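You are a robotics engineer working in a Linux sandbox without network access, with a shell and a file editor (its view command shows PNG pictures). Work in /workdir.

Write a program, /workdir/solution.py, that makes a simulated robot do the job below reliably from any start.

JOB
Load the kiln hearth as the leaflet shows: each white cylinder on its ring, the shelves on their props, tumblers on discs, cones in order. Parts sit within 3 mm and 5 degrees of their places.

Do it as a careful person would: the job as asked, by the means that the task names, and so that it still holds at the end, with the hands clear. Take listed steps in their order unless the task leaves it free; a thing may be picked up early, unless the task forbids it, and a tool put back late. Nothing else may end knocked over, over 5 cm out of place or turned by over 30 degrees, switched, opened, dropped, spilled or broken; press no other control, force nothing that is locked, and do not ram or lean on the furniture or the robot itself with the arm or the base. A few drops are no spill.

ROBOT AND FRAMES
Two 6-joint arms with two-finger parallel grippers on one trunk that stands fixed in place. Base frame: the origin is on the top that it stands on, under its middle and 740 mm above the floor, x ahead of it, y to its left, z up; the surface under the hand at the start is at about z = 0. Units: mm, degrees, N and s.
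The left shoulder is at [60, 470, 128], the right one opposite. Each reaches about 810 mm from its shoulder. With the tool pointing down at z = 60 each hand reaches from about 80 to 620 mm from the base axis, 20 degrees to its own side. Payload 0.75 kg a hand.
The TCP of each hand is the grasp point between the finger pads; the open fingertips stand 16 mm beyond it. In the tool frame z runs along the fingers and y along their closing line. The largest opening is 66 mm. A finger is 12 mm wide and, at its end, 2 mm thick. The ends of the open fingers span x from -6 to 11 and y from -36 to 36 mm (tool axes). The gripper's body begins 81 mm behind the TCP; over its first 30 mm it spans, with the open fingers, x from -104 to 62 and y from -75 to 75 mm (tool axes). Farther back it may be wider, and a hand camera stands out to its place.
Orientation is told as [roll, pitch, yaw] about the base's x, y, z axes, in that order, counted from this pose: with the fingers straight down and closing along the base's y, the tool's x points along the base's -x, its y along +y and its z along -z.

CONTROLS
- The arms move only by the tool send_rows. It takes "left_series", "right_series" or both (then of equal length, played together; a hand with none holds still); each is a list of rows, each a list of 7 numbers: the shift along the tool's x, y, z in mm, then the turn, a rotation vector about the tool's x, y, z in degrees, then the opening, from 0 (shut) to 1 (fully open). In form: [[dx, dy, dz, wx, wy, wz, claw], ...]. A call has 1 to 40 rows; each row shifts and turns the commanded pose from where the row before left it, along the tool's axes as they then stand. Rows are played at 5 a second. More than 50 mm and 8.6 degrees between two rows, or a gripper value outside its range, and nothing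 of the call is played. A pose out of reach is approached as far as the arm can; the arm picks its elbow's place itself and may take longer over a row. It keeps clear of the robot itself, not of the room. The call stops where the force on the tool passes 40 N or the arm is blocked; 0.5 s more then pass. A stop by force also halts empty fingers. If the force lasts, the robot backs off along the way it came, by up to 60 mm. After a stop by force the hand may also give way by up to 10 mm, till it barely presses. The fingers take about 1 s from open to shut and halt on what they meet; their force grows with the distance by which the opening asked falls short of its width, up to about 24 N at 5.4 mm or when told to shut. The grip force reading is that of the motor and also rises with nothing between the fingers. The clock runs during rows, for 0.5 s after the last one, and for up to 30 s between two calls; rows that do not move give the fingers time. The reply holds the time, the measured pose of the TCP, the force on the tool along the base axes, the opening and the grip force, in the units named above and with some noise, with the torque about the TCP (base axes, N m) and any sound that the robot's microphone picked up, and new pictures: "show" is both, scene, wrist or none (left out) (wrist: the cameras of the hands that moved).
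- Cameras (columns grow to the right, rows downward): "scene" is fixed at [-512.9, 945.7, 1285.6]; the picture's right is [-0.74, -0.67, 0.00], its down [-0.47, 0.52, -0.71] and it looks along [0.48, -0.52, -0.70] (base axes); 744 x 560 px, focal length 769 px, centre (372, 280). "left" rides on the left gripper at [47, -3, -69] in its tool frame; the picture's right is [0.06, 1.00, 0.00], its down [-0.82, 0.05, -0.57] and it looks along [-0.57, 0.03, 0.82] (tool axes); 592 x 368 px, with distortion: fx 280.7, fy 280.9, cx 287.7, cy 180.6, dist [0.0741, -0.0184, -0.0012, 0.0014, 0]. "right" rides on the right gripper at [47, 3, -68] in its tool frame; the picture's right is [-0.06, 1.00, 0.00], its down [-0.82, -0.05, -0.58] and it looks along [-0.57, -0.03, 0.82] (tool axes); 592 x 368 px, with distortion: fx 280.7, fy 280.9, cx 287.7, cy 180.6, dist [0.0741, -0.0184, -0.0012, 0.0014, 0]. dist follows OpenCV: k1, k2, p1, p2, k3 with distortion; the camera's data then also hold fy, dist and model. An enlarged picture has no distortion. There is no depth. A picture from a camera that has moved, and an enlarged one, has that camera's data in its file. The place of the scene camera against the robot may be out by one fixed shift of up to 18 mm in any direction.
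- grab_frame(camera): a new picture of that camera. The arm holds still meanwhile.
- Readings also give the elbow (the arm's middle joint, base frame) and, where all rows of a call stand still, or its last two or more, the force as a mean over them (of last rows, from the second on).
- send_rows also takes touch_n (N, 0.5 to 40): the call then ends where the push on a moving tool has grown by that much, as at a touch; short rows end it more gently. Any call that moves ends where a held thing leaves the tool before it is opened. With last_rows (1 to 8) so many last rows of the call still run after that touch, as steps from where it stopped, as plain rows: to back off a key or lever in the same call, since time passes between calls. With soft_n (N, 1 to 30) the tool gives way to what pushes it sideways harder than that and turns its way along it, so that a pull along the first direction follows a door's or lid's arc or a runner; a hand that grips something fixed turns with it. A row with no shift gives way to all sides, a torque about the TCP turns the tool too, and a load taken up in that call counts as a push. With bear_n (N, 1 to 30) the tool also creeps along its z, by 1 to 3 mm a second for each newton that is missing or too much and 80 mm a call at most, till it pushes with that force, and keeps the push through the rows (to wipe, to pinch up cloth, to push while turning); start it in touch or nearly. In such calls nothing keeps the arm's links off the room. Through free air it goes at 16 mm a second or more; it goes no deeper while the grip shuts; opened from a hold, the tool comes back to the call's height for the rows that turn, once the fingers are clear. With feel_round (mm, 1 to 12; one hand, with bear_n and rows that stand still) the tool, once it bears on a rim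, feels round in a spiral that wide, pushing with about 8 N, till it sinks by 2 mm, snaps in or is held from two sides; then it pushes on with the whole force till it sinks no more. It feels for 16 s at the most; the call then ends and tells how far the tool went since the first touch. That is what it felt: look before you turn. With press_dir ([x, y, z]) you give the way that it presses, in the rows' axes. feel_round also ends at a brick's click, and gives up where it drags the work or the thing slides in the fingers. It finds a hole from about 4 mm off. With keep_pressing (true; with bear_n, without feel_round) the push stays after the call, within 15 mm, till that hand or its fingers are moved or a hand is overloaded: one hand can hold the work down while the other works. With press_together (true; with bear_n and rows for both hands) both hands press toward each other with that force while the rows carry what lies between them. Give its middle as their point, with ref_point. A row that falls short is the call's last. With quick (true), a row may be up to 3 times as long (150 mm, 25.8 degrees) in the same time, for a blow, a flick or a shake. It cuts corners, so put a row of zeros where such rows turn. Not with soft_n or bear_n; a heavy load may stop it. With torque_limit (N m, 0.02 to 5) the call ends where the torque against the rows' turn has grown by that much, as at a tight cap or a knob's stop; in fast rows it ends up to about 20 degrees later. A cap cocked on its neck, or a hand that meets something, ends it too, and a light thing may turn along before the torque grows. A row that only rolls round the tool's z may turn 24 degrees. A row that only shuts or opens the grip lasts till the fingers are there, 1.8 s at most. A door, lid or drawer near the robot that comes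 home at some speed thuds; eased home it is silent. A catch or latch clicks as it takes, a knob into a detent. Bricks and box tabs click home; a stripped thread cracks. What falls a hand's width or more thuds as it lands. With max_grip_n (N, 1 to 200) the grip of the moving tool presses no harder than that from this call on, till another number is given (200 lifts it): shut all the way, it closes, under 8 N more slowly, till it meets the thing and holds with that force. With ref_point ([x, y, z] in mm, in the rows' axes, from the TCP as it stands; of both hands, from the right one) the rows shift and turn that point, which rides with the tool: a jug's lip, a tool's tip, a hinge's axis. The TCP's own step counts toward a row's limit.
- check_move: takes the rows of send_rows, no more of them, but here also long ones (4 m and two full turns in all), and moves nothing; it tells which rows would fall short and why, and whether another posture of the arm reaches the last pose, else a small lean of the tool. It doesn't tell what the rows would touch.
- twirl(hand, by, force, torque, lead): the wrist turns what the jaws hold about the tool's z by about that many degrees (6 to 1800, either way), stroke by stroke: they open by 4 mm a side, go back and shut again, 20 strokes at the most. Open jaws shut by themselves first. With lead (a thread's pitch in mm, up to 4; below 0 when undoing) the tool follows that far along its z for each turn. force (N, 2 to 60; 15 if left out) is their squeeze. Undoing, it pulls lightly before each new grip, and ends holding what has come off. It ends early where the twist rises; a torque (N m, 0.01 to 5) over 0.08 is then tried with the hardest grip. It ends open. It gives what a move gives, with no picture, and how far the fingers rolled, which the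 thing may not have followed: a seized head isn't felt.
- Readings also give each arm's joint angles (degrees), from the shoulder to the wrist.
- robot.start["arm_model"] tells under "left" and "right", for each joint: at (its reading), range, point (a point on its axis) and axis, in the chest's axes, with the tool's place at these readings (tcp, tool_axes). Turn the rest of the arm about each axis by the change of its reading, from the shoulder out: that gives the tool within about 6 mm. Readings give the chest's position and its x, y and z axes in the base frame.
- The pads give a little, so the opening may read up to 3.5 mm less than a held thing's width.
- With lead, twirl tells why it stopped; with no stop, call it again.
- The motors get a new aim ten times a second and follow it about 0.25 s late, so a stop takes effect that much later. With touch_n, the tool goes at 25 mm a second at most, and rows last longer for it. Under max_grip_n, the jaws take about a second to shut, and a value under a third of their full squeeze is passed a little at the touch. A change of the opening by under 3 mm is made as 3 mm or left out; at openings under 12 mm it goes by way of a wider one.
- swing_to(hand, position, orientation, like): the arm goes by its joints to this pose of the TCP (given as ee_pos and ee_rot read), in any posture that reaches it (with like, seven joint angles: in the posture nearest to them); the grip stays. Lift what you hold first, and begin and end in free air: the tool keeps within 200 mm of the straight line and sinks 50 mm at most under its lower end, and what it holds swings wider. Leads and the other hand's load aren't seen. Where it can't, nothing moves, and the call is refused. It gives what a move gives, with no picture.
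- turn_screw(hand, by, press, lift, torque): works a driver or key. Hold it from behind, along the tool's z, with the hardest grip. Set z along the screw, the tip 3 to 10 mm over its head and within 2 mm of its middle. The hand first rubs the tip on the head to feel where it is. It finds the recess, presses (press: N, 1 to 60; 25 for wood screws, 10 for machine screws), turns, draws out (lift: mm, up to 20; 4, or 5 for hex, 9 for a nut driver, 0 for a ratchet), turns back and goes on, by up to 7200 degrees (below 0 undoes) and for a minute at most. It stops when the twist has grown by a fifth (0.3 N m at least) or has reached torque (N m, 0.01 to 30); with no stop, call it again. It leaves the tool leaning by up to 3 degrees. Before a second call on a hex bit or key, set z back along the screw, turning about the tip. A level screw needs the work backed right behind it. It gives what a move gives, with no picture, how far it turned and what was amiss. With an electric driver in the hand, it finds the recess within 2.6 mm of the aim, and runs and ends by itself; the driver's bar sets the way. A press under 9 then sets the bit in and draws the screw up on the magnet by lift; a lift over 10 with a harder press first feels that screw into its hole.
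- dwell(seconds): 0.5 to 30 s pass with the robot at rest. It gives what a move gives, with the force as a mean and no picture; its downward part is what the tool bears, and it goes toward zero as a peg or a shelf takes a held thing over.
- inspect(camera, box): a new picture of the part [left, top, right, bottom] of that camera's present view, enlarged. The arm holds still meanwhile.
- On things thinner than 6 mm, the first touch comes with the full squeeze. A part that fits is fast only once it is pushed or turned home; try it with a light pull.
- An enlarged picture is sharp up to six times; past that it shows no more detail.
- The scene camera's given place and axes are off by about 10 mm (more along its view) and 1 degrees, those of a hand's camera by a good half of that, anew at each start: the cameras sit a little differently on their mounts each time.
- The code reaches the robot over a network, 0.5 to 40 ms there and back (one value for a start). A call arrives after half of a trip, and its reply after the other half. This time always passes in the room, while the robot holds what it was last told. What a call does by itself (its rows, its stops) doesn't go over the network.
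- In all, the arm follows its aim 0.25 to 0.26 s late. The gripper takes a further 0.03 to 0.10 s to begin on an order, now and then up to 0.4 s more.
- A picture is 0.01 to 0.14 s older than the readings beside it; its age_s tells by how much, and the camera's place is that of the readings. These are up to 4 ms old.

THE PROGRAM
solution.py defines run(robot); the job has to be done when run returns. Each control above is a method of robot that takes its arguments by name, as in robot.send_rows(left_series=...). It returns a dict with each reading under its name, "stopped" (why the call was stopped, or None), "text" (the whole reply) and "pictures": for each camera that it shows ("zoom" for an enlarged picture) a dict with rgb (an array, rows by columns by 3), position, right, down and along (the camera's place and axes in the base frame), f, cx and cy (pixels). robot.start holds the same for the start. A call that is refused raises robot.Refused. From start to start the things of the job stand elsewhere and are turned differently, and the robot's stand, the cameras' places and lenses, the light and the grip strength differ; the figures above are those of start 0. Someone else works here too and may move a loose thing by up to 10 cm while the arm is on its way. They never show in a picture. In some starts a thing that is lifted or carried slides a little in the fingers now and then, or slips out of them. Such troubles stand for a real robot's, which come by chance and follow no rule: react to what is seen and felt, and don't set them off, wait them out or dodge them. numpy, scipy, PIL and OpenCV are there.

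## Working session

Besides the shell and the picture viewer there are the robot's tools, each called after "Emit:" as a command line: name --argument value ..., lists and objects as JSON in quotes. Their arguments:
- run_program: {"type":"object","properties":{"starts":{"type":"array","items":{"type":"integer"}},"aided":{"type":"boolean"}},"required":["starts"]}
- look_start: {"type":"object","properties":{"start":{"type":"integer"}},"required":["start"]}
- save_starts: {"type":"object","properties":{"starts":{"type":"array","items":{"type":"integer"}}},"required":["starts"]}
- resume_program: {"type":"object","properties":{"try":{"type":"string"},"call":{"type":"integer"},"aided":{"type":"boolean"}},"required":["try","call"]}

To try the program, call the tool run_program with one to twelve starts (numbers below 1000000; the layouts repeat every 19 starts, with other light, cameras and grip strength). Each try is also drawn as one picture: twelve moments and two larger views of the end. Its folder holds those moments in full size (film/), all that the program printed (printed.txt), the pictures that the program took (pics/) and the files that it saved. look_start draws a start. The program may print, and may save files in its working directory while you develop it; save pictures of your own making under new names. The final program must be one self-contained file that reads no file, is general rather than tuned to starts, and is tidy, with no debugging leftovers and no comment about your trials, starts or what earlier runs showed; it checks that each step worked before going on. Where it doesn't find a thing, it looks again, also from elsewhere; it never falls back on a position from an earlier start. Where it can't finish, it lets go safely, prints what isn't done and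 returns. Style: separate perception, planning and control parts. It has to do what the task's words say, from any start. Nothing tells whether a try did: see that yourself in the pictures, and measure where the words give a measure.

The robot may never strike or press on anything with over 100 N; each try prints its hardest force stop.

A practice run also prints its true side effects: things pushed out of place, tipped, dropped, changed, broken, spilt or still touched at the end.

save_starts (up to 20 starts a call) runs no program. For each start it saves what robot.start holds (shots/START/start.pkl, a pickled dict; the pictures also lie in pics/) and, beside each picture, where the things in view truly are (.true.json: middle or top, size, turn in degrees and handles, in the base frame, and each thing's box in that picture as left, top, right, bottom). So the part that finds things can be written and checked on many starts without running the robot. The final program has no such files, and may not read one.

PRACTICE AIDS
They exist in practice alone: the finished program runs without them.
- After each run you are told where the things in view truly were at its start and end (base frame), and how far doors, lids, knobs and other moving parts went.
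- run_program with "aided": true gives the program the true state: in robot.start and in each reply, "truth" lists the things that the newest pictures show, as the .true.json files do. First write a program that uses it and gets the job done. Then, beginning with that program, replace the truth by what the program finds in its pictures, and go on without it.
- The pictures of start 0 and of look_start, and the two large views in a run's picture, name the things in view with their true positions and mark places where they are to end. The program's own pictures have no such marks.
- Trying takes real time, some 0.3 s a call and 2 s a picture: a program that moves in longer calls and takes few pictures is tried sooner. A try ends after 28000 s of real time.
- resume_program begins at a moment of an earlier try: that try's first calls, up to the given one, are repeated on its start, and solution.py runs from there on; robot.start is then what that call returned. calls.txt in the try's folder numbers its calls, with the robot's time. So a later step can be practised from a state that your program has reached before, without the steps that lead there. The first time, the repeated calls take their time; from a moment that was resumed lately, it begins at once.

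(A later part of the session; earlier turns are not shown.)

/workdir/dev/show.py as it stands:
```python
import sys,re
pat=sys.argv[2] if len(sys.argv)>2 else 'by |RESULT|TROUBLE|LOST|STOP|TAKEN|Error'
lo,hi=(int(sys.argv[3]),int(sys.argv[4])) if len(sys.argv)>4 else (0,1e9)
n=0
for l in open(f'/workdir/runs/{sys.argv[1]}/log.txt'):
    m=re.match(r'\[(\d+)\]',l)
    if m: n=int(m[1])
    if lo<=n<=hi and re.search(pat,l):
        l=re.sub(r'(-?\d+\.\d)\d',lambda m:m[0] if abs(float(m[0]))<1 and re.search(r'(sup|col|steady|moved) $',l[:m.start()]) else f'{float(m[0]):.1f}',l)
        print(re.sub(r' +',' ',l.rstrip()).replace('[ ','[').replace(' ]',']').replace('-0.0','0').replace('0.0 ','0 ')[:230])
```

```bash
cd /workdir; cat src/g3_handling.py src/f1_arm.py
```

```text
# ======================================================================================================
# Control: picking and placing, guided by the cameras
# ======================================================================================================

NUDGES = np.vstack([np.zeros((2, 3)), at_height(polygon(0.8, 3), 0)])   # of the aim, on each try at a recess
IN_HAND = (1.2, 0.3, 1.2, 0.5, 1.0, 0.7)   # the spread of a held part's pose, along the tool's axes


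class Handler:
    """Carries out one transfer."""

    def __init__(self, cell, transfer, slot):
        self.cell, self.world, self.transfer, self.slot = cell, cell.world, transfer, slot
        self.arm, self.thing = transfer.arm, transfer.thing
        self.camera, self.calibrated = cell.cameras[self.arm], self.arm.model
        self.witness = cell.scene            # the camera that gives a second view of the placing
        self.width, self.opening = float(transfer.grasp.widths), float(transfer.grasp.openings)
        self.origin = self.thing.pose
        self.grip = self.first_grip = None   # the tool's pose in the frame of the part, while that is held
        self.mishap = None                   # where the tool was when trouble came

    @property
    def others(self):
        return self.world.bodies(self.thing)

    def lose(self, thing, why):
        self.world.forget(thing)
        raise Lost(f"the {thing.kind.name} {why}", thing.position)

    def check_surroundings(self, spot):
        """Make sure that the loose parts round a spot are still where they were."""
        near = [other for other in self.world.loose
                if other is not self.thing and np.linalg.norm(other.position - spot) < 200]
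        if near:
            points = np.vstack([other.corners for other in near])
            views = [self.camera.view(points, 1.1), self.cell.scene.view(points, 1.1)]
            for other in near:
                if not still_there(views, other, self.world.bodies(other)):
                    self.lose(other, "is no longer where it was")

    def sight_resting(self, views, reach):
        """Measure the part; as the level that it rests on is known, an error of height is the arm's."""
        arm, thing = self.arm, self.thing
        fit = fit_resting(views, thing, self.others, reach)
        found = part(thing.kind, fit.shift @ thing.pose)
        log(f"   sight {twist_between(thing.pose, found.pose)} sup {fit.support:.2f} ev {fit.evidence:.0f}"); snap("sight", views, [found], self.others)  # dev
        if fit.support < 0.4 and fit.expected > 25:
            self.lose(thing, "is not where it should be")
        thing.pose = seated(found)
        if np.linalg.norm(turn_vector(fit.shift[:3, :3])) > 30 and thing.kind.turns:
            raise Trouble(f"the {thing.kind.name} is turned otherwise than it seemed")
        arm.model = arm.model.moved(make_pose(position=thing.position - found.position))

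    def close_up(self, padding=1.4):
        return [self.camera.view(self.thing.corners, padding)]

    def approach(self):
        """Bring the open fingers round the part; returns the grasp in the part's frame."""
        arm, thing, cell = self.arm, self.thing, self.cell
        grip = inverse(thing.pose) @ self.transfer.tool
        cell.make_way(arm)
        arm.asked_opening = self.opening
        cell.go(arm, arm.model.joints(lookout(arm.model, self.transfer.tool, self.opening, cell.obstacles(arm))))
        self.sight_resting(self.close_up(1.8), 8.0)
        self.check_surroundings(thing.position)
        if Relief(self.others).hand_room((thing.pose @ grip)[None], self.opening)[0] < 0.6 * TIGHTEST:
            raise Trouble(f"there is no room for that grasp on the {thing.kind.name}")
        up = way_out(thing.pose @ grip)
        arm.glide(shifted(thing.pose @ grip, HOVER * up), 20.0)
        self.sight_resting(self.close_up(), 4.0)
        arm.settle(shifted(thing.pose @ grip, HOVER * up), 1.2)
        arm.glide(shifted(thing.pose @ grip, 4 * up), 10.0)
        self.sight_resting(self.close_up(), 3.0)
        arm.settle(shifted(thing.pose @ grip, 4 * up), 0.9)
        arm.glide(thing.pose @ grip, 3.0, free=False)
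        log("   at grasp", twist_between(thing.pose @ grip, arm.tool))  # dev
        return grip

    def grasp(self):
        """Shut the fingers on the part, and measure where that has left it."""
        arm, thing, grip = self.arm, self.thing, self.approach()
        arm.set_fingers(0, self.transfer.grasp.forces)
        log(f"   gap {arm.opening:.1f} of {self.width:.1f}", twist_between(thing.pose @ grip, arm.tool))  # dev
        if not arm.holding or not -4.5 < arm.opening - self.width < (4.0 if thing.kind in CONES else 1.5):
            raise Trouble(f"the fingers did not close squarely on the {thing.kind.name}")
        across, closing = arm.tool[:3, :2].T
        centring = closing * (closing @ twist_between(thing.pose @ grip, arm.tool)[:3])
        righting = motion(np.append(centring, across * self.transfer.skew), transform(arm.tool, PADS))
        centred = Body(thing.shape, righting @ thing.pose)
        views = self.close_up()
        fit = register(views, [centred], centred.position, (0.7, 0.7, 0.3, 0.5, 0.5, 1.5), 1.5, self.others)
        log(f"   closed {twist_between(np.eye(4), inverse(arm.tool) @ fit.shift @ arm.tool, 9 * Z)} sup {fit.support:.2f} ev {fit.evidence:.0f}"); snap("closed", views, [Body(thing.shape, fit.shift @ centred.pose)], self.others)  # dev
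        self.origin = thing.pose = fit.shift @ centred.pose
        self.grip = self.first_grip = inverse(thing.pose) @ arm.tool

    def slide(self, goal):
        self.move_part(shifted(self.thing.pose, (goal[:3, 3] - self.thing.position) * [1, 1, 0]), 6.0, free=False)
        self.let_go(goal)
        self.sight_resting(self.close_up(1.8), 8.0)

    def raise_part(self):
        self.move_part(shifted(self.thing.pose, HOVER * Z), 9.0)
        self.arm.model = self.calibrated
        self.sight_held(self.close_up())

    def track(self):
        self.thing.pose = self.arm.tool @ inverse(self.grip)

    def move_part(self, pose, stride, within=None, free=True):
        """Take the held part in a straight line to a pose, and settle it there if a tolerance is given."""
        try:
            self.arm.glide(pose @ self.grip, stride, free)
            if within:
                self.arm.settle(pose @ self.grip, within)
        finally:
            self.track()

    def sight_held(self, views):
        arm, thing = self.arm, self.thing
        if not arm.holding:
            raise Trouble(f"the {thing.kind.name} slipped out")
        self.track()
        fit = fit_held(views, thing, arm.tool, self.first_grip, self.others)
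        snap("held", views, [Body(thing.shape, fit.shift @ thing.pose)], self.others)  # dev
        self.adopt(fit)
        return fit

    def adopt(self, fit):
        """Take over a fit of the held part, if the pictures bear it out."""
        if fit.support > 0.4:
            self.thing.pose = fit.shift @ self.thing.pose
            self.grip = inverse(self.thing.pose) @ self.arm.tool

    def look_over_load(self):
        """Views of the part from the hand and from afar, lined up with the load; and the arm's error's covariance."""
        arm, world, pivot = self.arm, self.world, transform(self.arm.tool, PADS)
        load, others = world.load, world.bodies(*world.load)
        near = [*self.close_up(), self.camera.view(np.vstack([body.corners for body in load]), 1.0)]
        place = part(self.thing.kind, world.target(self.slot))
        afar = [self.witness.view(np.vstack([self.thing.corners, place.corners]), 1.2)]
        fit = line_up(near, load, pivot, self.camera.DRIFT, 2.5, others)
        arm.model = arm.model.moved(inverse(fit.shift))
        check = line_up(afar, load, pivot, self.witness.DRIFT, 2.5, others)
        log(f"   drift {twist_between(np.eye(4), fit.shift, pivot)} sup {fit.support:.2f} ev {fit.evidence:.0f} scene {twist_between(np.eye(4), check.shift, pivot)[:3]} {check.support:.2f}/{check.evidence:.0f}"); snap("drift", [near[1], *afar], load, others)  # dev
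        if max(fit.support, check.support) < 0.3 and fit.expected > 100:
            raise Shifted("the hearth is no longer where it was")
        if self.slot.depth and self.slot.bases:   # a socket leaves so little play that its plaque is measured each time
            plaque = world.loaded[self.slot.bases[0]]
            found = register(near, [plaque], plaque.position, (1, 1, 0.1, 0.05, 0.05, 1), 3.0, world.bodies(plaque))
            log(f"   plaque {twist_between(np.eye(4), found.shift, plaque.position)} {found.support:.2f}/{found.evidence:.0f}")  # dev
            if found.support > 0.5:
                plaque.pose = found.shift @ plaque.pose
                line_up(afar, [plaque], pivot, (0.4, 0.4, 0.4, 0.02, 0.02, 0.02), 1.0, world.bodies(plaque))
        for view in (near[0], *afar):
            blank_edges(view, load, others)
        return near[:1], afar, doubt(fit, self.camera.DRIFT)

    def sight_over_load(self):
        """Measure the held part against the load: with the hand's camera, and then what that leaves open from afar."""
        near, afar, spread = self.look_over_load()
        spread = spread + doubt(self.sight_held(near), tool_spread(self.arm.tool, IN_HAND))
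        fit = register(afar, [self.thing], transform(self.arm.tool, PADS), spread, 2.5, self.others, play=0.3)
        log(f"   afar {twist_between(np.eye(4), fit.shift, fit.pivot)} {fit.support:.2f}/{fit.evidence:.0f}")  # dev
        self.adopt(fit)

    def bring_above(self, goals):
        """Carry the part over the best of the goals; returns that goal and the height from which to let go."""
        arm, thing, relief = self.arm, self.thing, Relief(self.others)
        for _ in range(4):
            goal, drop = plan_placing(arm, thing, self.width, goals, relief)
            above = shifted(goal, HOVER * Z)
            if np.linalg.norm(twist_between(thing.pose, above)) < 10:
                return goal, drop
            self.cell.make_way(arm)
            self.cell.go(arm, arm.model.joints(above @ self.grip), thing)
            self.sight_held(self.close_up())
        raise Trouble(f"the {thing.kind.name} keeps moving in the fingers")

    def lower(self, pose, depth):
        """Bring the part down to a pose: without pressing on a level, and into a recess while it goes on sinking."""
        def height():
            return self.thing.position[2] - pose[2, 3]

        if not depth:
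            self.move_part(shifted(pose, 0.007 * self.thing.shape.bounds[1] * Z), 3.0, free=False)
        before = np.inf
        while depth and 1.2 < height() < before - 0.7:
            before = height()
            self.move_part(shifted(pose, max(before - 4.5, -2.0) * Z), 3.0, free=False)

    def has_arrived(self, pose, depth, slack):
        """Whether the held part is near enough to a pose to be let go."""
        across, height, angle = map(np.linalg.norm, np.split(twist_between(pose, self.thing.pose), [2, 3]))
        if depth:
            return angle < 3 * slack and across < 2 * slack and height < 0.4 * depth
        return angle < 3 * slack and across < slack and height < 3 * slack

    def set_down(self, pose, depth, slack):
        """Settle the part just over a pose and lower it; again, but for a socket, if friction has led it astray."""
        for growth in (1.0,) if depth == SOCKET_DEPTH else (1.0, 1.15, 1.3):
            self.move_part(shifted(pose, (depth + 2.8) * Z), 5.0, 0.6 * slack)
            above = twist_between(pose, self.thing.pose)  # dev
            if self.thing.position[2] - pose[2, 3] > depth + 5.3:   # something is in the way
                log("   in the way", above)  # dev
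                break
            self.lower(pose, depth)
            log("   lowered", above[:3], twist_between(pose, self.thing.pose), self.arm.force)  # dev
            if self.has_arrived(pose, depth, growth * slack):
                break

    def aim(self, goal, final):
        """Measure the held part; returns the goal, brought up to date."""
        if not final:
            self.sight_held(self.close_up())
            return goal
        self.sight_over_load()
        return nearest_symmetry(self.thing.kind, self.world.target(self.slot), goal)

    def place(self, goals, final):
        """Set the part down at one of the goals, let go once it is seen there, and see where it has come to rest."""
        depth, slack = (self.slot.depth, 0.9) if final else (0.0, 2.0)
        for attempt, nudge in enumerate(NUDGES):
            goal, drop = self.bring_above(goals)
            if not final:
                self.check_surroundings(goal[:3, 3])
            elif depth == SOCKET_DEPTH:
                self.witness = self.cell.post_watch(self.arm, self.thing, goal)
                log("   witness", self.witness.name)  # dev
            for height in (12, 5) if depth == SOCKET_DEPTH else (12,):
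                self.move_part(shifted(self.aim(goal, final), (drop + depth + height) * Z), 10.0)
            goal = self.aim(goal, final)
            self.set_down(shifted(goal, drop * Z + nudge * (depth > 0)), depth, slack)
            goal = self.aim(goal, final)
            log("   at goal", twist_between(shifted(goal, drop * Z), self.thing.pose))  # dev
            if self.has_arrived(shifted(goal, drop * Z), depth, slack * (1.9 + 0.3 * attempt)):
                return self.release(goal, final)
            self.lift()
        raise Trouble(f"the {self.thing.kind.name} does not go into its place")

    def straighten(self, goal):
        """Set a part right where it lies, with its riders in it."""
        self.set_down(self.aim(goal, True), 0.0, 0.7)
        self.release(goal, True)

    def release(self, goal, final):
        self.let_go(goal)
        self.sight_resting(sum(self.look_over_load()[:2], []) if final else self.close_up(), 5.0)

    def lift(self):
        self.arm.back_off(HOVER * Z)
        self.track()

    def let_go(self, goal):
        self.arm.set_fingers(self.opening)
        self.thing.pose, self.grip = goal, None
        self.arm.back_off(HOVER * way_out(self.arm.tool))

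    def put_aside(self):
        """Get rid of the held part: on a free spot, or where it was taken, or else on whatever lies under it."""
        thing, relief, table = self.thing, Relief(self.others), self.world.table
        self.lift()
        for downs in ([-Z], thing.kind.rests[1:2], None):
            goals = relay_poses(thing.kind, relief, table, thing.position, downs) if downs else self.origin[None]
            try:
                return self.place(goals, False)
            except Trouble as trouble:
                log("   put aside:", trouble)  # dev
                if self.grip is None:
                    raise
                if not self.arm.holding:
                    return self.recover()
        with contextlib.suppress(Trouble):
            self.arm.back_off(Z * (relief.height(thing.corners) - thing.corners[:, 2]).max())
        self.track()
        self.let_go(thing.pose)
        self.lose(thing, "had to be let go")

    def recover(self):
        """After trouble, leave the hand empty and clear of the part."""
        arm = self.arm
        if self.grip is not None and arm.holding and not self.world.riders(self.thing):
            return self.put_aside()
        if arm.holding:
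            arm.set_fingers(self.opening)
        if self.grip is not None:
            self.track()
        arm.back_off(HOVER * way_out(arm.tool))
        if self.grip is not None:
            self.lose(self.thing, "slipped out")

    def run(self):
        try:
            self.grasp()
            if self.transfer.grasp.forces == GENTLE:
                return self.slide(self.transfer.goal)
            if self.world.riders(self.thing):
                return self.straighten(self.transfer.goal)
            self.raise_part()
            self.place(self.transfer.goal[None], self.transfer.final)
        except Trouble as trouble:
            log("TROUBLE", trouble)  # dev
            self.mishap = self.arm.tool[:3, 3]
            self.recover()
            raise
        finally:
            self.arm.model = self.calibrated
            self.cell.make_way(self.arm)


# ======================================================================================================
# Control: one arm
# ======================================================================================================

class Trouble(Exception):
    """A step did not go as planned."""


class Lost(Trouble):
    """A part is not where it should be; it is likely near a spot."""

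    def __init__(self, message, near):
        super().__init__(message)
        self.near = near


class Shifted(Trouble):
    """The hearth is not where it should be."""


def read_tool(reply, hand):
    rotation = Rotation.from_euler("xyz", reply[f"{hand}_ee_rot"], degrees=True).as_matrix()
    return make_pose(rotation @ np.diag([-1.0, 1.0, -1.0]), reply[f"{hand}_ee_pos"])


def rows_between(start, end):
    """Shifts and turns, along the tool's axes and within a row's limits, that lead from one pose to another."""
    twist = twist_between(start, end)
    count = int(max(np.linalg.norm(twist[:3]) / 48, np.linalg.norm(twist[3:]) / 8.3)) + 1
    poses = [blend(start, end, i / count) for i in range(count + 1)]
    steps = [inverse(a) @ b for a, b in zip(poses, poses[1:])]
    return [[*step[:3, 3].tolist(), *turn_vector(step[:3, :3]).tolist()] for step in steps]


class Arm:
    """An arm's readings and motions.

    Each joint sags under its command and stops short of it by its friction. So the command leads by the sag
    and, while the joint is to turn, by the friction's band. Both are learnt from every free motion.
    """

    BAND = np.array([0.1, 0.9, 0.4, 0.07, 0.1, 0.1])
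    NEGLIGIBLE = np.array([0.05, 0.08, 0.12, 0.08, 0.08, 0.2])

    def __init__(self, robot, hand):
        self.robot, self.hand, self.side = robot, hand, SIDES[hand]
        self.command = read_tool(robot.start, hand)
        mount = inverse(self.command) @ camera_pose(robot.start["pictures"][hand])
        drawn = CAMERA_PLACE * [1, self.side, 1]
        if np.linalg.norm(mount[:3, 3] - drawn) < 3:   # the difference is only the reading's error
            mount[:3, 3] = drawn
        self.model = ArmModel(self.side, mount)
        self.sag, self.band = np.array([0, -1.0, -0.35, 0, -0.1, 0]), self.BAND
        self.asked_opening, self.bias = WIDEST, np.zeros(6)
        self.note(robot.start)

    def note_camera(self, picture):
        """The camera's pose is the finer reading; the tool's readings are made to agree with it."""
        tool = camera_pose(picture) @ inverse(self.model.given_mount)
        self.joints, self.bias = solve_joints(self.side, tool), twist_between(read_tool(self.reply, self.hand), tool)

    def note(self, reply):
        tool = read_tool(reply, self.hand)
        self.joints = solve_joints(self.side, motion(self.bias, tool[:3, 3]) @ tool)
        self.opening = reply[f"{self.hand}_finger_gap"]
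        self.force = np.array(reply[f"{self.hand}_wrist_force"])
        self.reply = reply

    @property
    def tool(self):
        return self.model.tool(self.joints)

    @property
    def holding(self):
        return self.asked_opening == 0 and self.opening > 1.5

    def bodies(self):
        return arm_bodies(self.model.frames(self.joints), self.opening)

    def send(self, rows, **options):
        """Play rows; after a stop the command is where the tool stands."""
        for first in range(0, len(rows), 40):
            series = [[*row, self.asked_opening / WIDEST] for row in rows[first:first + 40]]
            try:
                reply = self.robot.send_rows(**{f"{self.hand}_series": series}, show="none", **options)
            except self.robot.Refused as refusal:
                self.anchor()
                raise Trouble(f"the {self.hand} arm refused a motion") from refusal
            self.note(reply)
            if reply["stopped"] or "short" in reply["text"]:
                self.command = read_tool(reply, self.hand)
                log("STOP", reply["text"])  # dev
                raise Trouble(f"the {self.hand} arm stopped: {reply['stopped'] or 'a row fell short'}")

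    def play(self, waypoints, free=True):
        """Lead the joints through the waypoints, one for each row, and leave them at rest within their bands."""
        trail = np.vstack([[self.joints] * 3, waypoints])
        ways = np.clip((trail[3:] - trail[:-3]) / self.NEGLIGIBLE, -1, 1) ** 3
        leads = np.vstack([ways, ways[-1], np.zeros(6)]) * self.band + self.sag
        rows = []
        for command in link_frames(self.side, np.vstack([waypoints, [waypoints[-1]] * 2]) + leads)[:, 6]:
            rows += rows_between(self.command, command)
            self.command = command
        self.send(rows)
        trace(self, trail, ways, free)  # dev
        if free:
            short, far = waypoints[-1] - self.joints, np.abs(trail[-1] - trail[0]).max() > 12
            self.sag = self.sag + (0.9 if far else 0.45) * np.abs(ways[-1]) * short
            self.band = np.clip(self.band + (not far) * 0.15 * ways[-1] * short, 0.5 * self.BAND, 1.6 * self.BAND)

    def follow(self, path, stride=40.0, free=True):
        """Go along a path of joint angles."""
        self.play(paced(self.side, np.vstack([self.joints, path]), stride), free)

    def glide(self, tool, stride=8.0, free=True):
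        """Go in a straight line to a pose of the tool."""
        path = self.model.joints(straight_line(self.tool, tool))
        if np.isnan(path).any():
            raise Trouble(f"the {self.hand} arm can't reach that far")
        self.follow(path[1:], stride, free)

    def back_off(self, shift):
        """Go by a shift, or by as much of it as can be reached."""
        path = self.model.joints(straight_line(self.tool, shifted(self.tool, shift)))[1:]
        path = path[np.cumsum(np.isnan(path[:, 0])) == 0]
        if len(path):
            self.follow(path, 10.0, free=False)

    def settle(self, tool, within=0.6):
        """Bring the tool, which is already near, precisely to a pose; give up rather than push ever harder."""
        made_up = 0.0
        for _ in range(7):
            miss = np.linalg.norm(twist_between(self.tool, tool) * [1, 1, 0.7, 0.8, 0.8, 0.8])
            if miss < within or made_up > 9:
                break
            self.glide(tool, 5.0)
            within, made_up = 1.12 * within, made_up + miss
        log(f"   settled after {_}", twist_between(tool, self.tool))  # dev

    def anchor(self):
        """Give the arm a command that is known exactly, where it stands."""
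        position, orientation = (list(self.reply[f"{self.hand}_ee_{name}"]) for name in ("pos", "rot"))
        self.command = read_tool(self.reply, self.hand)
        with contextlib.suppress(self.robot.Refused):
            self.note(self.robot.swing_to(hand=self.hand, position=position, orientation=orientation,
                                          like=list(self.reply[f"{self.hand}_joint angles"])))

    def set_fingers(self, opening, force=FIRM):
        """Open or shut the fingers while the arm holds still."""
        self.asked_opening = float(np.clip(opening, 0, WIDEST))
        self.send([[0.0] * 6] * 3, max_grip_n=float(force))
```

```bash
cd /workdir; for r in 035_start124 035_start113 035_start63; do N=2200 python dev/sum.py $r; python dev/show.py $r 'witness|drift|afar|RESULT|at goal' 800 1100 | cut -c1-150 | tail -22; done
```

```text
035_start124 |123 ncyli R40=0.5/0.0 |170 wcyli R30=0.7/0.0 |211 mcyli R20=0.2/0.0 |250 rrprop L20=1.0/0.0 |289 frprop L10=0.5/0.1 |330 rlprop L30=1.1/0.3 |369 flprop L21s7 c12=0.4/0.1 |424 rshel L5=1.2/0.1 |461 fshel L5=0.9/0.3 |494 ldisc R20 c19 relay . |524 ldisc L20=1.4/0.0 |560 rdisc R30=0.8/0.0 |597 gtumb R50 .=1.5/0.0 |653 btumb R30=0.6/0.0 |690 plaq[pcone] R10 relay . |720 plaq L20=2.1/0.0 |760 plaq L0=1.6/0.2 |793 tile R20=1.2/0.2 <831 NOTE no transfer> |846 ycone R39 c41 relay . |873 ycone R42 c19=0.2/0.5 |921 pcone R40=0.2/0.3 |964 pcone R30=0.4/0.8 <1021 END 18 t=1188 cpu=113 mem=479> 

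[943] afar [-0.2 0 -0.3 -0.2 0.3 0.3] 0.8/76
[947] drift [-0.1 -0.3 0.3 0 0 -0.1] sup 0.72 ev 309 scene [-1.7 1.0 -0.5] 0.7/485
[947] afar [0.1 0 0.5 -0.1 0.2 -0.2] 0.8/75
[951] drift [-0.1 0 0.5 0 0.1 0.0] sup 0.74 ev 308 scene [-1.2 0.2 -0.8] 0.6/462
[951] afar [0.3 0.3 -0.7 -0.1 0 0.2] 0.8/77
[958] drift [-0.5 -0.6 0 0.2 -0.1 0.1] sup 0.69 ev 285 scene [-0.9 -1.1 -1.1] 0.6/333
[958] afar [-0.1 -0.1 0.1 -0.1 -0.1 0.1] 0.8/54
[958] at goal [0.2 0.6 0.2 -0.1 0.1 0.2]
[963] drift [-0.5 0.2 -0.2 0.2 -0.3 -0.1] sup 0.64 ev 385 scene [-1.1 -0.9 -1.0] 0.6/395
[964] RESULT pink cone 0.2 mm 0.3 deg
[980] witness left
[983] drift [-1.2 -0.2 1.0 -0.2 -0.4 0.2] sup 0.61 ev 390 scene [-1.3 -0.1 -0.3] 0.7/600
[983] afar [0.2 0.2 0.5 0. 0 0.0] 0.9/63
[987] drift [0.1 -0.3 0.2 0 -0.1 0] sup 0.63 ev 263 scene [-1.0 -0.4 -0.4] 0.7/383
[987] afar [0 -0.1 -0.6 0 -0.2 0.1] 0.9/65
[991] drift [0.1 0.3 -0.2 0 0 0.0] sup 0.62 ev 266 scene [-0.9 -0.5 -0.5] 0.7/391
[991] afar [0.1 0.1 -0.4 0 0 0.] 0.8/63
[1002] drift [-0.2 0.2 0 0 -0.1 0.0] sup 0.65 ev 246 scene [-1.0 -0.7 -0.5] 0.7/348
[1002] afar [0. 0 0 0 0 -0.1] 0.9/45
[1002] at goal [0.5 0.3 0.5 -0.1 0.1 -0.3]
[1007] drift [0.4 0 -0.6 0.2 0.3 -0.1] sup 0.67 ev 539 scene [-0.9 -0.9 -0.7] 0.7/410
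[1008] RESULT purple cone 0.4 mm 0.8 deg
035_start113 |120 ncyli R30=0.5/0.0 |154 wcyli R30=0.9/0.0 |190 mcyli R10=0.8/0.0 |225 rrprop L40=0.7/0.1 |266 frprop L20=0.3/0.2 |306 rlprop L10=0.6/0.0 |340 flprop L10=0.6/0.3 |385 rshel L20=1.3/0.2 |424 fshel L5=1.5/0.4 |461 ldisc R40=1.6/0.0 |496 rdisc R9=1.2/0.0 |542 gtumb R50=1.3/0.0 |584 btumb R30=0.9/0.0 |620 plaq R30 .=1.6/0.2 |678 tile R10=1.2/0.8 |716 ycone R40=0.1/0.1 |759 pcone R40=0.4/1.8 |805 pcone R30=0.2/0.7 <871 FAULT plaque 0.81> |871 plaq L10 =1.7/0.3 <921 END 18 t=1081 cpu=102 mem=429> 

[804] drift [-0.2 0.1 0.2 0 -0.2 -0.] sup 0.77 ev 440 scene [0.3 -0.1 0.2] 0.7/266
[805] RESULT pink cone 0.4 mm 1.8 deg
[820] witness left
[823] drift [-1.2 -1.6 0.7 0.2 -0.3 0.1] sup 0.66 ev 377 scene [-0.1 -0.1 -0.2] 0.7/372
[823] afar [-0.3 0.1 0 -0.1 -0.2 0.0] 0.8/45
[827] drift [0.1 0.3 0.5 -0.1 0.2 -0.1] sup 0.69 ev 321 scene [0 -0.1 -0.3] 0.7/307
[827] afar [-0.2 0.1 -0.5 0 -0.1 0.0] 0.9/53
[831] drift [0.3 0 0 0.1 0.1 -0.1] sup 0.70 ev 293 scene [0.1 0.1 -0.3] 0.7/271
[831] afar [-0.2 0.1 -0.8 0 0 0.0] 0.9/55
[840] drift [0.1 0.1 -0.4 0.1 0.2 -0.2] sup 0.71 ev 249 scene [0.2 0.3 0.1] 0.6/208
[840] afar [-0.7 0.7 -1.2 0.6 0.1 0.1] 0.9/41
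[840] at goal [0.1 1.1 -0.6 0.7 -0.3 0.0]
[845] drift [-0.6 0.4 0.2 -0.3 -0.4 0.2] sup 0.69 ev 555 scene [0.1 0.2 -0.1] 0.6/240
[846] RESULT purple cone 0.2 mm 0.7 deg
[887] drift [0.4 -0.8 0.4 0 0.2 0.4] sup 0.80 ev 135 scene [-0.2 0 -0.1] 0.8/516
[887] afar [-0.2 0.1 -0.1 -0.1 -0.1 0.0] 0.8/54
[909] drift [-0.2 -0.7 0.3 0.3 -0.1 -0.1] sup 0.82 ev 362 scene [-0.5 0.3 0.1] 0.8/595
[909] RESULT plaque 1.7 mm 0.3 deg
035_start63 |123 ncyli R30=0.8/0.0 |170 wcyli R30=0.6/0.0 |221 mcyli R10=0.8/0.0 |258 rrprop L30=0.7/0.1 |304 frprop L20=1.1/0.1 |342 rlprop L10=0.6/0.1 |382 flprop L30=0.8/0.0 |430 rshel L15=1.3/0.5 |469 fshel L5=1.5/0.3 |505 ldisc R40=1.2/0.0 |559 rdisc R20=1.3/0.0 |598 gtumb R50=1.5/0.0 |647 btumb R30=0.5/0.0 |682 plaq R30=1.9/0.1 |722 tile R40=1.3/0.0 |763 ycone R40=0.4/0.3 |807 pcone R40=0.7/3.0 |852 pcone R30=0.1/0.0 <907 END 18 t=1055 cpu=95 mem=423> 

[827] afar [-0.3 0.1 -0.8 -0.2 0.1 0.0] 0.8/58
[831] drift [-0.1 -0.3 -0.5 0.1 -0.1 0] sup 0.74 ev 140 scene [1.5 2.3 1.1] 0.6/261
[831] afar [0 0 0 -0.1 -0.1 -0.1] 0.8/60
[835] drift [-0.1 0 0.3 0 0 -0.1] sup 0.76 ev 131 scene [1.4 2.2 1.1] 0.6/233
[835] afar [-0.5 0.5 -1.4 -0.4 -0.1 -0.1] 0.8/57
[846] drift [0.4 -0.7 -0.1 0.3 0.2 -0.1] sup 0.72 ev 121 scene [1.3 1.1 0.6] 0.6/217
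[846] afar [-0.2 0.4 -1.6 -0.4 -0.2 0] 0.8/51
[846] at goal [0.2 1.1 0.4 0 0.1 0.2]
[851] drift [0.7 0.5 0.8 -0.1 -0. 0.1] sup 0.63 ev 262 scene [1.1 0.8 0.6] 0.6/208
[852] RESULT pink cone 0.7 mm 3.0 deg
[867] witness left
[870] drift [-0.3 -0.8 0.3 0.1 -0.1 -0.1] sup 0.64 ev 164 scene [1.0 1.0 0.9] 0.7/361
[870] afar [-0.3 0.2 -0.2 0 0 0.0] 0.8/56
[874] drift [0.3 0 0.7 0.1 0.1 -0.1] sup 0.73 ev 134 scene [1.1 1.2 0.9] 0.7/282
[874] afar [-0.3 0.2 -0.4 0 0.2 0.1] 0.8/52
[878] drift [0.1 -0.1 0 0.1 0 0] sup 0.73 ev 121 scene [1.2 1.3 0.8] 0.7/268
[878] afar [-0.3 0.3 -3. -0.1 0 0.1] 0.8/52
[888] drift [0 0 0.2 0 0.1 -0.1] sup 0.76 ev 103 scene [1.2 1.8 0.9] 0.7/230
[888] afar [0.1 -0.1 -0.6 -0.3 -0.1 0.0] 0.8/42
[888] at goal [-0.3 -0.2 0 -0.1 -0.2 0.3]
[893] drift [-0.5 0.5 -0.9 -0.1 -0.1 0.2] sup 0.67 ev 374 scene [1.2 1.5 0.9] 0.7/253
[894] RESULT purple cone 0.1 mm 0 deg
```

Emit:
run_program --starts '[133,136,134,147,150]'

```text
start 133: the program ran to its end; ended at 1310 s after 1149 calls; force stops 0; side effects: none; picture: runs/036_start133/film.png
truly, at the start (base frame, mm): kiln hearth middle [354.0, 47.0, 23.0], turned -89.0 degrees; shelf prop middle [250.0, 415.0, 22.0], turned -114.0 degrees; shelf prop middle [215.0, 125.0, 38.0], turned -172.0 degrees; shelf prop middle [298.0, 231.0, 47.0], turned -95.0 degrees; shelf prop middle [272.0, 323.0, 22.0], turned 153.0 degrees; narrow porcelain cylinder middle [415.0, -370.0, 39.0], turned 114.0 degrees; medium porcelain cylinder middle [199.0, -461.0, 27.0], turned 112.0 degrees; wide porcelain cylinder middle [465.0, -180.0, 33.0], turned -90.0 degrees; kiln shelf middle [462.0, 325.0, 22.0], turned -90.0 degrees; firing disc middle [307.0, -148.0, 13.0], turned -86.0 degrees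; dipped tumbler middle [503.0, -371.0, 35.0], turned -103.0 degrees; kiln shelf middle [372.0, 325.0, 22.0], turned -90.0 degrees; firing disc middle [380.0, -141.0, 13.0], turned -106.0 degrees; dipped tumbler middle [382.0, -262.0, 35.0], turned -90.0 degrees; cone plaque middle [148.0, -322.0, 7.0], turned 53.0 degrees; witness cone middle [95.0, -178.0, 30.0], turned -40.0 degrees
truly, at the end (base frame, mm): kiln hearth middle [354.0, 47.0, 23.0], turned -89.0 degrees; shelf prop middle [325.0, 140.0, 79.0], turned -89.0 degrees; shelf prop middle [327.0, -47.0, 79.0], turned -89.0 degrees; shelf prop middle [414.0, -46.0, 79.0], turned -89.0 degrees; shelf prop middle [411.0, 142.0, 79.0], turned 91.0 degrees; narrow porcelain cylinder middle [326.0, 87.0, 76.0], turned 135.0 degrees; medium porcelain cylinder middle [327.0, 11.0, 73.0], turned -113.0 degrees; wide porcelain cylinder middle [412.0, 47.0, 70.0], turned -103.0 degrees; kiln shelf middle [327.0, 46.0, 121.0], turned -89.0 degrees; firing disc middle [411.0, 103.0, 130.0], turned -38.0 degrees; dipped tumbler middle [411.0, 103.0, 160.0], turned -93.0 degrees; kiln shelf middle [413.0, 48.0, 121.0], turned -89.0 degrees; firing disc middle [414.0, -7.0, 130.0], turned -16.0 degrees; dipped tumbler middle [413.0, -7.0, 160.0], turned -149.0 degrees; cone plaque middle [326.0, 86.0, 133.0], turned -89.0 degrees; witness cone middle [327.0, 120.0, 161.0], turned -90.0 degrees
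loaded 18

start 136: the program ran to its end; ended at 1003 s after 903 calls; force stops 0; side effects: none; picture: runs/036_start136/film.png
truly, at the start (base frame, mm): kiln hearth middle [351.0, -69.0, 23.0], turned -89.0 degrees; shelf prop middle [161.0, 20.0, 38.0], turned -53.0 degrees; shelf prop middle [290.0, 74.0, 40.0], turned -85.0 degrees; shelf prop middle [174.0, 215.0, 38.0], turned 98.0 degrees; shelf prop middle [150.0, 283.0, 38.0], turned -152.0 degrees; narrow porcelain cylinder middle [295.0, -410.0, 39.0], turned -151.0 degrees; medium porcelain cylinder middle [675.0, -423.0, 27.0], turned 66.0 degrees; wide porcelain cylinder middle [246.0, -523.0, 25.0], turned 122.0 degrees; kiln shelf middle [462.0, 225.0, 22.0], turned -90.0 degrees; firing disc middle [112.0, -288.0, 4.0], turned 86.0 degrees; dipped tumbler middle [440.0, -303.0, 35.0], turned 103.0 degrees; kiln shelf middle [372.0, 225.0, 22.0], turned -90.0 degrees; firing disc middle [579.0, -458.0, 4.0], turned 50.0 degrees; dipped tumbler middle [382.0, -362.0, 35.0], turned -90.0 degrees; cone plaque middle [452.0, -238.0, 16.0], turned 179.0 degrees; witness cone middle [393.0, -451.0, 39.0], turned -4.0 degrees
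truly, at the end (base frame, mm): kiln hearth middle [351.0, -69.0, 23.0], turned -89.0 degrees; shelf prop middle [324.0, -163.0, 79.0], turned -89.0 degrees; shelf prop middle [411.0, -162.0, 79.0], turned -89.0 degrees; shelf prop middle [408.0, 25.0, 79.0], turned -90.0 degrees; shelf prop middle [323.0, 24.0, 79.0], turned 91.0 degrees; narrow porcelain cylinder middle [324.0, -30.0, 76.0], turned 112.0 degrees; medium porcelain cylinder middle [324.0, -104.0, 73.0], turned 120.0 degrees; wide porcelain cylinder middle [410.0, -68.0, 70.0], turned -29.0 degrees; kiln shelf middle [324.0, -70.0, 121.0], turned -89.0 degrees; firing disc middle [409.0, -14.0, 130.0], turned -26.0 degrees; dipped tumbler middle [408.0, -13.0, 160.0], turned 78.0 degrees; kiln shelf middle [410.0, -68.0, 121.0], turned -89.0 degrees; firing disc middle [411.0, -123.0, 130.0], turned 86.0 degrees; dipped tumbler middle [410.0, -124.0, 160.0], turned -89.0 degrees; cone plaque middle [324.0, -30.0, 133.0], turned -90.0 degrees; witness cone middle [326.0, 4.0, 161.0], turned -90.0 degrees
loaded 18

start 134: the program ran to its end; ended at 1034 s after 923 calls; force stops 0; side effects: none; picture: runs/036_start134/film.png
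truly, at the start (base frame, mm): kiln hearth middle [280.0, -113.0, 23.0], turned -93.0 degrees; shelf prop middle [249.0, 270.0, 47.0], turned -126.0 degrees; shelf prop middle [102.0, 160.0, 38.0], turned -15.0 degrees; shelf prop middle [181.0, 171.0, 47.0], turned -72.0 degrees; shelf prop middle [94.0, 255.0, 38.0], turned 10.0 degrees; narrow porcelain cylinder middle [109.0, -598.0, 30.0], turned -173.0 degrees; medium porcelain cylinder middle [592.0, -568.0, 27.0], turned 4.0 degrees; wide porcelain cylinder middle [255.0, -451.0, 33.0], turned 5.0 degrees; kiln shelf middle [412.0, 175.0, 22.0], turned -90.0 degrees; firing disc middle [62.0, -321.0, 4.0], turned -156.0 degrees; dipped tumbler middle [344.0, -351.0, 35.0], turned -169.0 degrees; kiln shelf middle [322.0, 175.0, 22.0], turned -90.0 degrees; firing disc middle [501.0, -464.0, 4.0], turned 176.0 degrees; dipped tumbler middle [332.0, -412.0, 35.0], turned -90.0 degrees; cone plaque middle [253.0, -347.0, 16.0], turned -66.0 degrees; witness cone middle [361.0, -587.0, 2.0], turned -175.0 degrees
truly, at the end (base frame, mm): kiln hearth middle [280.0, -113.0, 23.0], turned -93.0 degrees; shelf prop middle [247.0, -205.0, 79.0], turned -93.0 degrees; shelf prop middle [257.0, -18.0, 79.0], turned 87.0 degrees; shelf prop middle [333.0, -210.0, 79.0], turned -94.0 degrees; shelf prop middle [343.0, -21.0, 79.0], turned 87.0 degrees; narrow porcelain cylinder middle [256.0, -71.0, 76.0], turned 157.0 degrees; medium porcelain cylinder middle [251.0, -144.0, 73.0], turned 130.0 degrees; wide porcelain cylinder middle [338.0, -116.0, 70.0], turned -59.0 degrees; kiln shelf middle [339.0, -115.0, 121.0], turned -93.0 degrees; firing disc middle [335.0, -171.0, 130.0], turned 58.0 degrees; dipped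 tumbler middle [341.0, -61.0, 160.0], turned -174.0 degrees; kiln shelf middle [253.0, -111.0, 121.0], turned -93.0 degrees; firing disc middle [341.0, -60.0, 130.0], turned -83.0 degrees; dipped tumbler middle [335.0, -170.0, 160.0], turned -66.0 degrees; cone plaque middle [255.0, -71.0, 133.0], turned -93.0 degrees; witness cone middle [259.0, -37.0, 161.0], turned -93.0 degrees
loaded 18

start 147: the program ran to its end; ended at 1142 s after 993 calls; force stops 0; side effects: none; picture: runs/036_start147/film.png
truly, at the start (base frame, mm): kiln hearth middle [354.0, 37.0, 23.0], turned -90.0 degrees; shelf prop middle [200.0, 269.0, 44.0], turned 116.0 degrees; shelf prop middle [183.0, 375.0, 38.0], turned -77.0 degrees; shelf prop middle [159.0, 196.0, 38.0], turned 100.0 degrees; shelf prop middle [290.0, 351.0, 47.0], turned 174.0 degrees; narrow porcelain cylinder middle [499.0, -442.0, 30.0], turned -65.0 degrees; medium porcelain cylinder middle [465.0, -350.0, 36.0], turned -90.0 degrees; wide porcelain cylinder middle [314.0, -266.0, 33.0], turned -77.0 degrees; kiln shelf middle [462.0, 325.0, 22.0], turned -90.0 degrees; firing disc middle [463.0, -274.0, 13.0], turned 86.0 degrees; dipped tumbler middle [382.0, -177.0, 35.0], turned -90.0 degrees; kiln shelf middle [372.0, 325.0, 22.0], turned -90.0 degrees; firing disc middle [369.0, -421.0, 4.0], turned 74.0 degrees; dipped tumbler middle [382.0, -262.0, 35.0], turned -90.0 degrees; cone plaque middle [185.0, -328.0, 12.0], turned 114.0 degrees; witness cone middle [88.0, -187.0, 30.0], turned 152.0 degrees
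truly, at the end (base frame, mm): kiln hearth middle [354.0, 37.0, 23.0], turned -90.0 degrees; shelf prop middle [326.0, 131.0, 79.0], turned 90.0 degrees; shelf prop middle [325.0, -57.0, 79.0], turned 90.0 degrees; shelf prop middle [412.0, 131.0, 79.0], turned -90.0 degrees; shelf prop middle [412.0, -58.0, 79.0], turned -90.0 degrees; medium porcelain cylinder middle [326.0, 4.0, 73.0], turned -100.0 degrees; wide porcelain cylinder middle [412.0, 37.0, 70.0], turned 162.0 degrees; kiln shelf middle [326.0, 36.0, 121.0], turned -90.0 degrees; firing disc middle [412.0, 90.0, 130.0], turned 41.0 degrees; dipped tumbler middle [412.0, 90.0, 160.0], turned -13.0 degrees; kiln shelf middle [411.0, 35.0, 121.0], turned -90.0 degrees; firing disc middle [411.0, -20.0, 130.0], turned 44.0 degrees; dipped tumbler middle [412.0, -20.0, 160.0], turned -122.0 degrees; cone plaque middle [326.0, 74.0, 133.0], turned -90.0 degrees; witness cone middle [325.0, 77.0, 161.0], turned 30.0 degrees; witness cone middle [324.0, 42.0, 161.0], turned 30.0 degrees
loaded 18

start 150: the program ran to its end; ended at 1222 s after 1055 calls; force stops 0; side effects: none; picture: runs/036_start150/film.png
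truly, at the start (base frame, mm): kiln hearth middle [367.0, -66.0, 23.0], turned -93.0 degrees; shelf prop middle [291.0, 233.0, 47.0], turned 117.0 degrees; shelf prop middle [300.0, 156.0, 47.0], turned 27.0 degrees; shelf prop middle [155.0, 307.0, 38.0], turned 151.0 degrees; shelf prop middle [163.0, 69.0, 38.0], turned -32.0 degrees; narrow porcelain cylinder middle [448.0, -559.0, 30.0], turned -48.0 degrees; medium porcelain cylinder middle [220.0, -557.0, 27.0], turned 178.0 degrees; wide porcelain cylinder middle [114.0, -281.0, 24.0], turned 116.0 degrees; kiln shelf middle [462.0, 225.0, 22.0], turned -90.0 degrees; firing disc middle [568.0, -470.0, 4.0], turned 78.0 degrees; dipped tumbler middle [193.0, -389.0, 30.0], turned 172.0 degrees; kiln shelf middle [372.0, 225.0, 22.0], turned -90.0 degrees; firing disc middle [440.0, -272.0, 13.0], turned -155.0 degrees; dipped tumbler middle [382.0, -362.0, 35.0], turned -90.0 degrees; cone plaque middle [268.0, -266.0, 16.0], turned 116.0 degrees; witness cone middle [586.0, -333.0, 30.0], turned -45.0 degrees
truly, at the end (base frame, mm): kiln hearth middle [367.0, -66.0, 23.0], turned -93.0 degrees; shelf prop middle [432.0, 24.0, 79.0], turned -93.0 degrees; shelf prop middle [334.0, -159.0, 79.0], turned 86.0 degrees; shelf prop middle [345.0, 30.0, 79.0], turned -93.0 degrees; shelf prop middle [420.0, -163.0, 79.0], turned -94.0 degrees; narrow porcelain cylinder middle [342.0, -24.0, 76.0], turned 73.0 degrees; medium porcelain cylinder middle [338.0, -98.0, 73.0], turned 132.0 degrees; wide porcelain cylinder middle [426.0, -70.0, 70.0], turned 40.0 degrees; kiln shelf middle [426.0, -70.0, 121.0], turned -93.0 degrees; firing disc middle [423.0, -125.0, 130.0], turned 133.0 degrees; dipped tumbler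 middle [428.0, -14.0, 160.0], turned 67.0 degrees; kiln shelf middle [340.0, -64.0, 121.0], turned -93.0 degrees; firing disc middle [428.0, -15.0, 130.0], turned -165.0 degrees; dipped tumbler middle [422.0, -124.0, 160.0], turned -93.0 degrees; cone plaque middle [343.0, -25.0, 133.0], turned -94.0 degrees; witness cone middle [348.0, 8.0, 161.0], turned -94.0 degrees
loaded 18
```

```bash
cd /workdir; N=2200 python dev/sum.py 036; python dev/show.py 036_start147 'check' 800 1100 | cut -c1-150; cat dev/truth.py | head -40; ls runs/036_start147 runs/036_start147/film
```

```text
036_start133 |116 ncyli R30=0.9/0.0 |155 wcyli R30=0.8/0.0 |199 mcyli R20 <215 right arm stopped: held thing left tool> |238 mcyli R46 c22=1.3/0.0 |277 rrprop L30=0.6/0.1 |322 frprop L20=1.1/0.1 |361 rlprop L40=0.8/0.1 |406 flprop L9 c16 relay . |437 flprop L40=1.0/0.0 |487 rshel L15=0.8/0.0 |529 fshel L5 <543 left arm stopped: held thing left tool> |559 fshel L10=0.8/0.1 |597 ldisc R40=1.0/0.0 |637 rdisc R20 <652 right arm stopped: held thing left tool> |680 rdisc R30 <697 right arm stopped: held thing left tool> |713 rdisc R11 <719 disc is not where it should be> |735 rdisc R20=0.8/0.0 |782 gtumb R50 <784 green tumbler is not where it should be> |800 gtumb R50 <802 green tumbler is not where it should be> |818 gtumb R50=0.9/0.0 |858 btumb R30=0.5/0.0 |895 plaq R30=1.4/0.3 |933 tile R20=0.9/0.2 |968 ycone R30 c13 relay . |995 ycone L30=0.2/0.2 |1040 pcone R40=0.4/0.4 |1090 pcone R40=0.3/1.1 <1149 END 18 t=1310 cpu=114 mem=553> 

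036_start134 |123 ncyli R40=1.1/0.0 |158 wcyli R10=0.5/0.0 |195 mcyli R10=0.7/0.0 |236 rrprop R40=0.5/0.3 |277 frprop L10 relay . |307 frprop R20=1.0/0.2 |348 rlprop L20=1.0/0.2 |388 flprop L30=0.5/0.1 |434 rshel L40=0.9/0.1 |473 fshel L25=0.6/0.1 |512 ldisc R10=0.8/0.0 |558 rdisc R40=1.3/0.0 |596 gtumb R10=0.8/0.0 |635 btumb R0=0.4/0.0 |671 plaq R0=1.3/0.1 |707 tile R0=0.9/0.1 |753 ycone R0 c38 relay . |781 ycone R43 c19=0.4/0.5 |823 pcone R5 <825 pink cone is turned otherwise than it seemed> |826 pcone R20=0.1/0.0 |868 pcone R20=0.2/0.9 <923 END 18 t=1034 cpu=99 mem=463> 

036_start136 |121 ncyli R10=0.4/0.0 |156 wcyli R10=0.6/0.0 |202 mcyli R20=0.3/0.0 |240 rrprop R18=1.1/0.2 |283 frprop R30=0.4/0.2 |323 rlprop L20=0.5/0.2 |373 flprop L10=0.6/0.1 |426 rshel L35=0.6/0.2 |466 fshel L27=0.5/0.0 |503 ldisc R20=0.5/0.0 |546 rdisc R10=1.1/0.0 |582 gtumb R30=1.1/0.0 |618 btumb R10=1.6/0.0 |657 plaq R14s-14 c21=2.5/0.3 |702 plaq R10=1.0/0.1 |732 tile R0=0.8/0.4 |766 ycone R20=0.6/0.7 |809 pcone R30=0.5/0.4 |850 pcone R10=0.3/0.1 <903 END 18 t=1003 cpu=97 mem=450> 

036_start147 |125 ncyli R20=0.4/0.0 |171 wcyli R20=2.1/0.0 |217 wcyli L10=1.1/0.0 |253 mcyli R10=1.0/0.0 |292 rrprop L30=0.1/0.2 |332 frprop L20=0.9/0.0 |371 rlprop L10=0.7/0.1 |410 flprop L8=0.5/0.2 |460 rshel L15=0.5/0.1 |500 fshel L5=0.1/0.1 |533 ldisc R40=0.9/0.0 |572 rdisc R20=0.7/0.0 |610 gtumb R50=0.7/0.0 |655 btumb R20=1.0/0.0 |694 plaq R15 c12 relay . |726 plaq R30=2.9/0.8 |765 plaq L10=1.1/0.2 |807 tile R10=0.9/0.0 |848 ycone R40=0.3/0.0 |889 pcone R30=0.4/0.3 |936 pcone R30=0.5/0.5 <993 END 18 t=1142 cpu=96 mem=446> 

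036_start150 |122 ncyli R10=0.7/0.0 |167 wcyli R10=0.8/0.0 |209 mcyli R10=1.2/0.0 |245 rrprop R30=0.7/0.4 |289 frprop L20 relay . |315 frprop R20=0.8/0.4 |353 rlprop L20=1.0/0.2 |396 flprop L10=1.0/0.0 |453 rshel L45=1.0/0.2 |491 fshel L25=0.6/0.4 |529 ldisc R20=0.9/0.0 |570 rdisc R10=1.4/0.0 |605 gtumb R16=0.7/0.0 |643 btumb R10=1.2/0.0 |684 plaq R0=1.6/0.3 |721 tile R10=1.1/0.1 |761 ycone R20=0.3/1.2 |806 pcone R20=0.3/0.1 |854 pcone R0 c42 relay <870 right arm stopped: held thing left tool> |886 pcone R10 relay <899 right arm stopped: held thing left tool> |915 pcone R10 c43 relay . |941 pcone R44 c23 relay <953 right arm stopped: held thing left tool> |969 pcone R43 c23 relay . |997 pcone R10=0.4/0.2 <1055 END 18 t=1222 cpu=105 mem=471> 

[993] check narrow cylinder 0.9 sup 0.73/22
[993] check wide cylinder 0.5 sup 0.62/49
[993] check medium cylinder 0.6 sup 0.78/32
[993] check rear right prop 0.1 sup 0.90/56
[993] check front right prop 0.3 sup 0.75/91
[993] check rear left prop 0.2 sup 0.86/77
[993] check front left prop 0.1 sup 0.88/82
[993] check rear shelf 0.2 sup 0.75/391
[993] check front shelf 0.1 sup 0.72/379
[993] check left disc 0.3 sup 0.85/122
[993] check right disc 0.3 sup 0.73/123
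[993] check green tumbler 0.3 sup 0.81/150
[993] check blue tumbler 0.5 sup 0.72/221
[993] check plaque 0.7 sup 0.89/347
[993] check tile 0.4 sup 0.69/234
[993] check yellow cone 0.1 sup 0.76/108
[993] check pink cone 0.1 sup 0.81/120
[993] check purple cone 0.1 sup 0.85/186
import re,ast,numpy as np
def truth(layout):
    t=open('/workdir/layouts.txt').read().split('== ')[1+layout].split('\n')[1:]
    out=[]
    for l in t:
        m=re.match(r'\s+([a-z ]+) (\[.*?\]) (\[.*?\]) (\S+) (\S+) (\[.*?\])',l)
        if m: out.append((m[1],np.array(ast.literal_eval(m[2])),float(m[4]),float(m[5]),ast.literal_eval(m[6])))
    return out
runs/036_start147:
calls.pkl
calls.txt
ck
film
film.png
log.txt
pics
printed.txt
snap
solution.py
trace.pkl

runs/036_start147/film:
00_0s.png
01_50s.png
02_81s.png
03_128s.png
04_212s.png
05_294s.png
06_365s.png
07_507s.png
08_708s.png
09_927s.png
10_1029s.png
11_1142s.png
```

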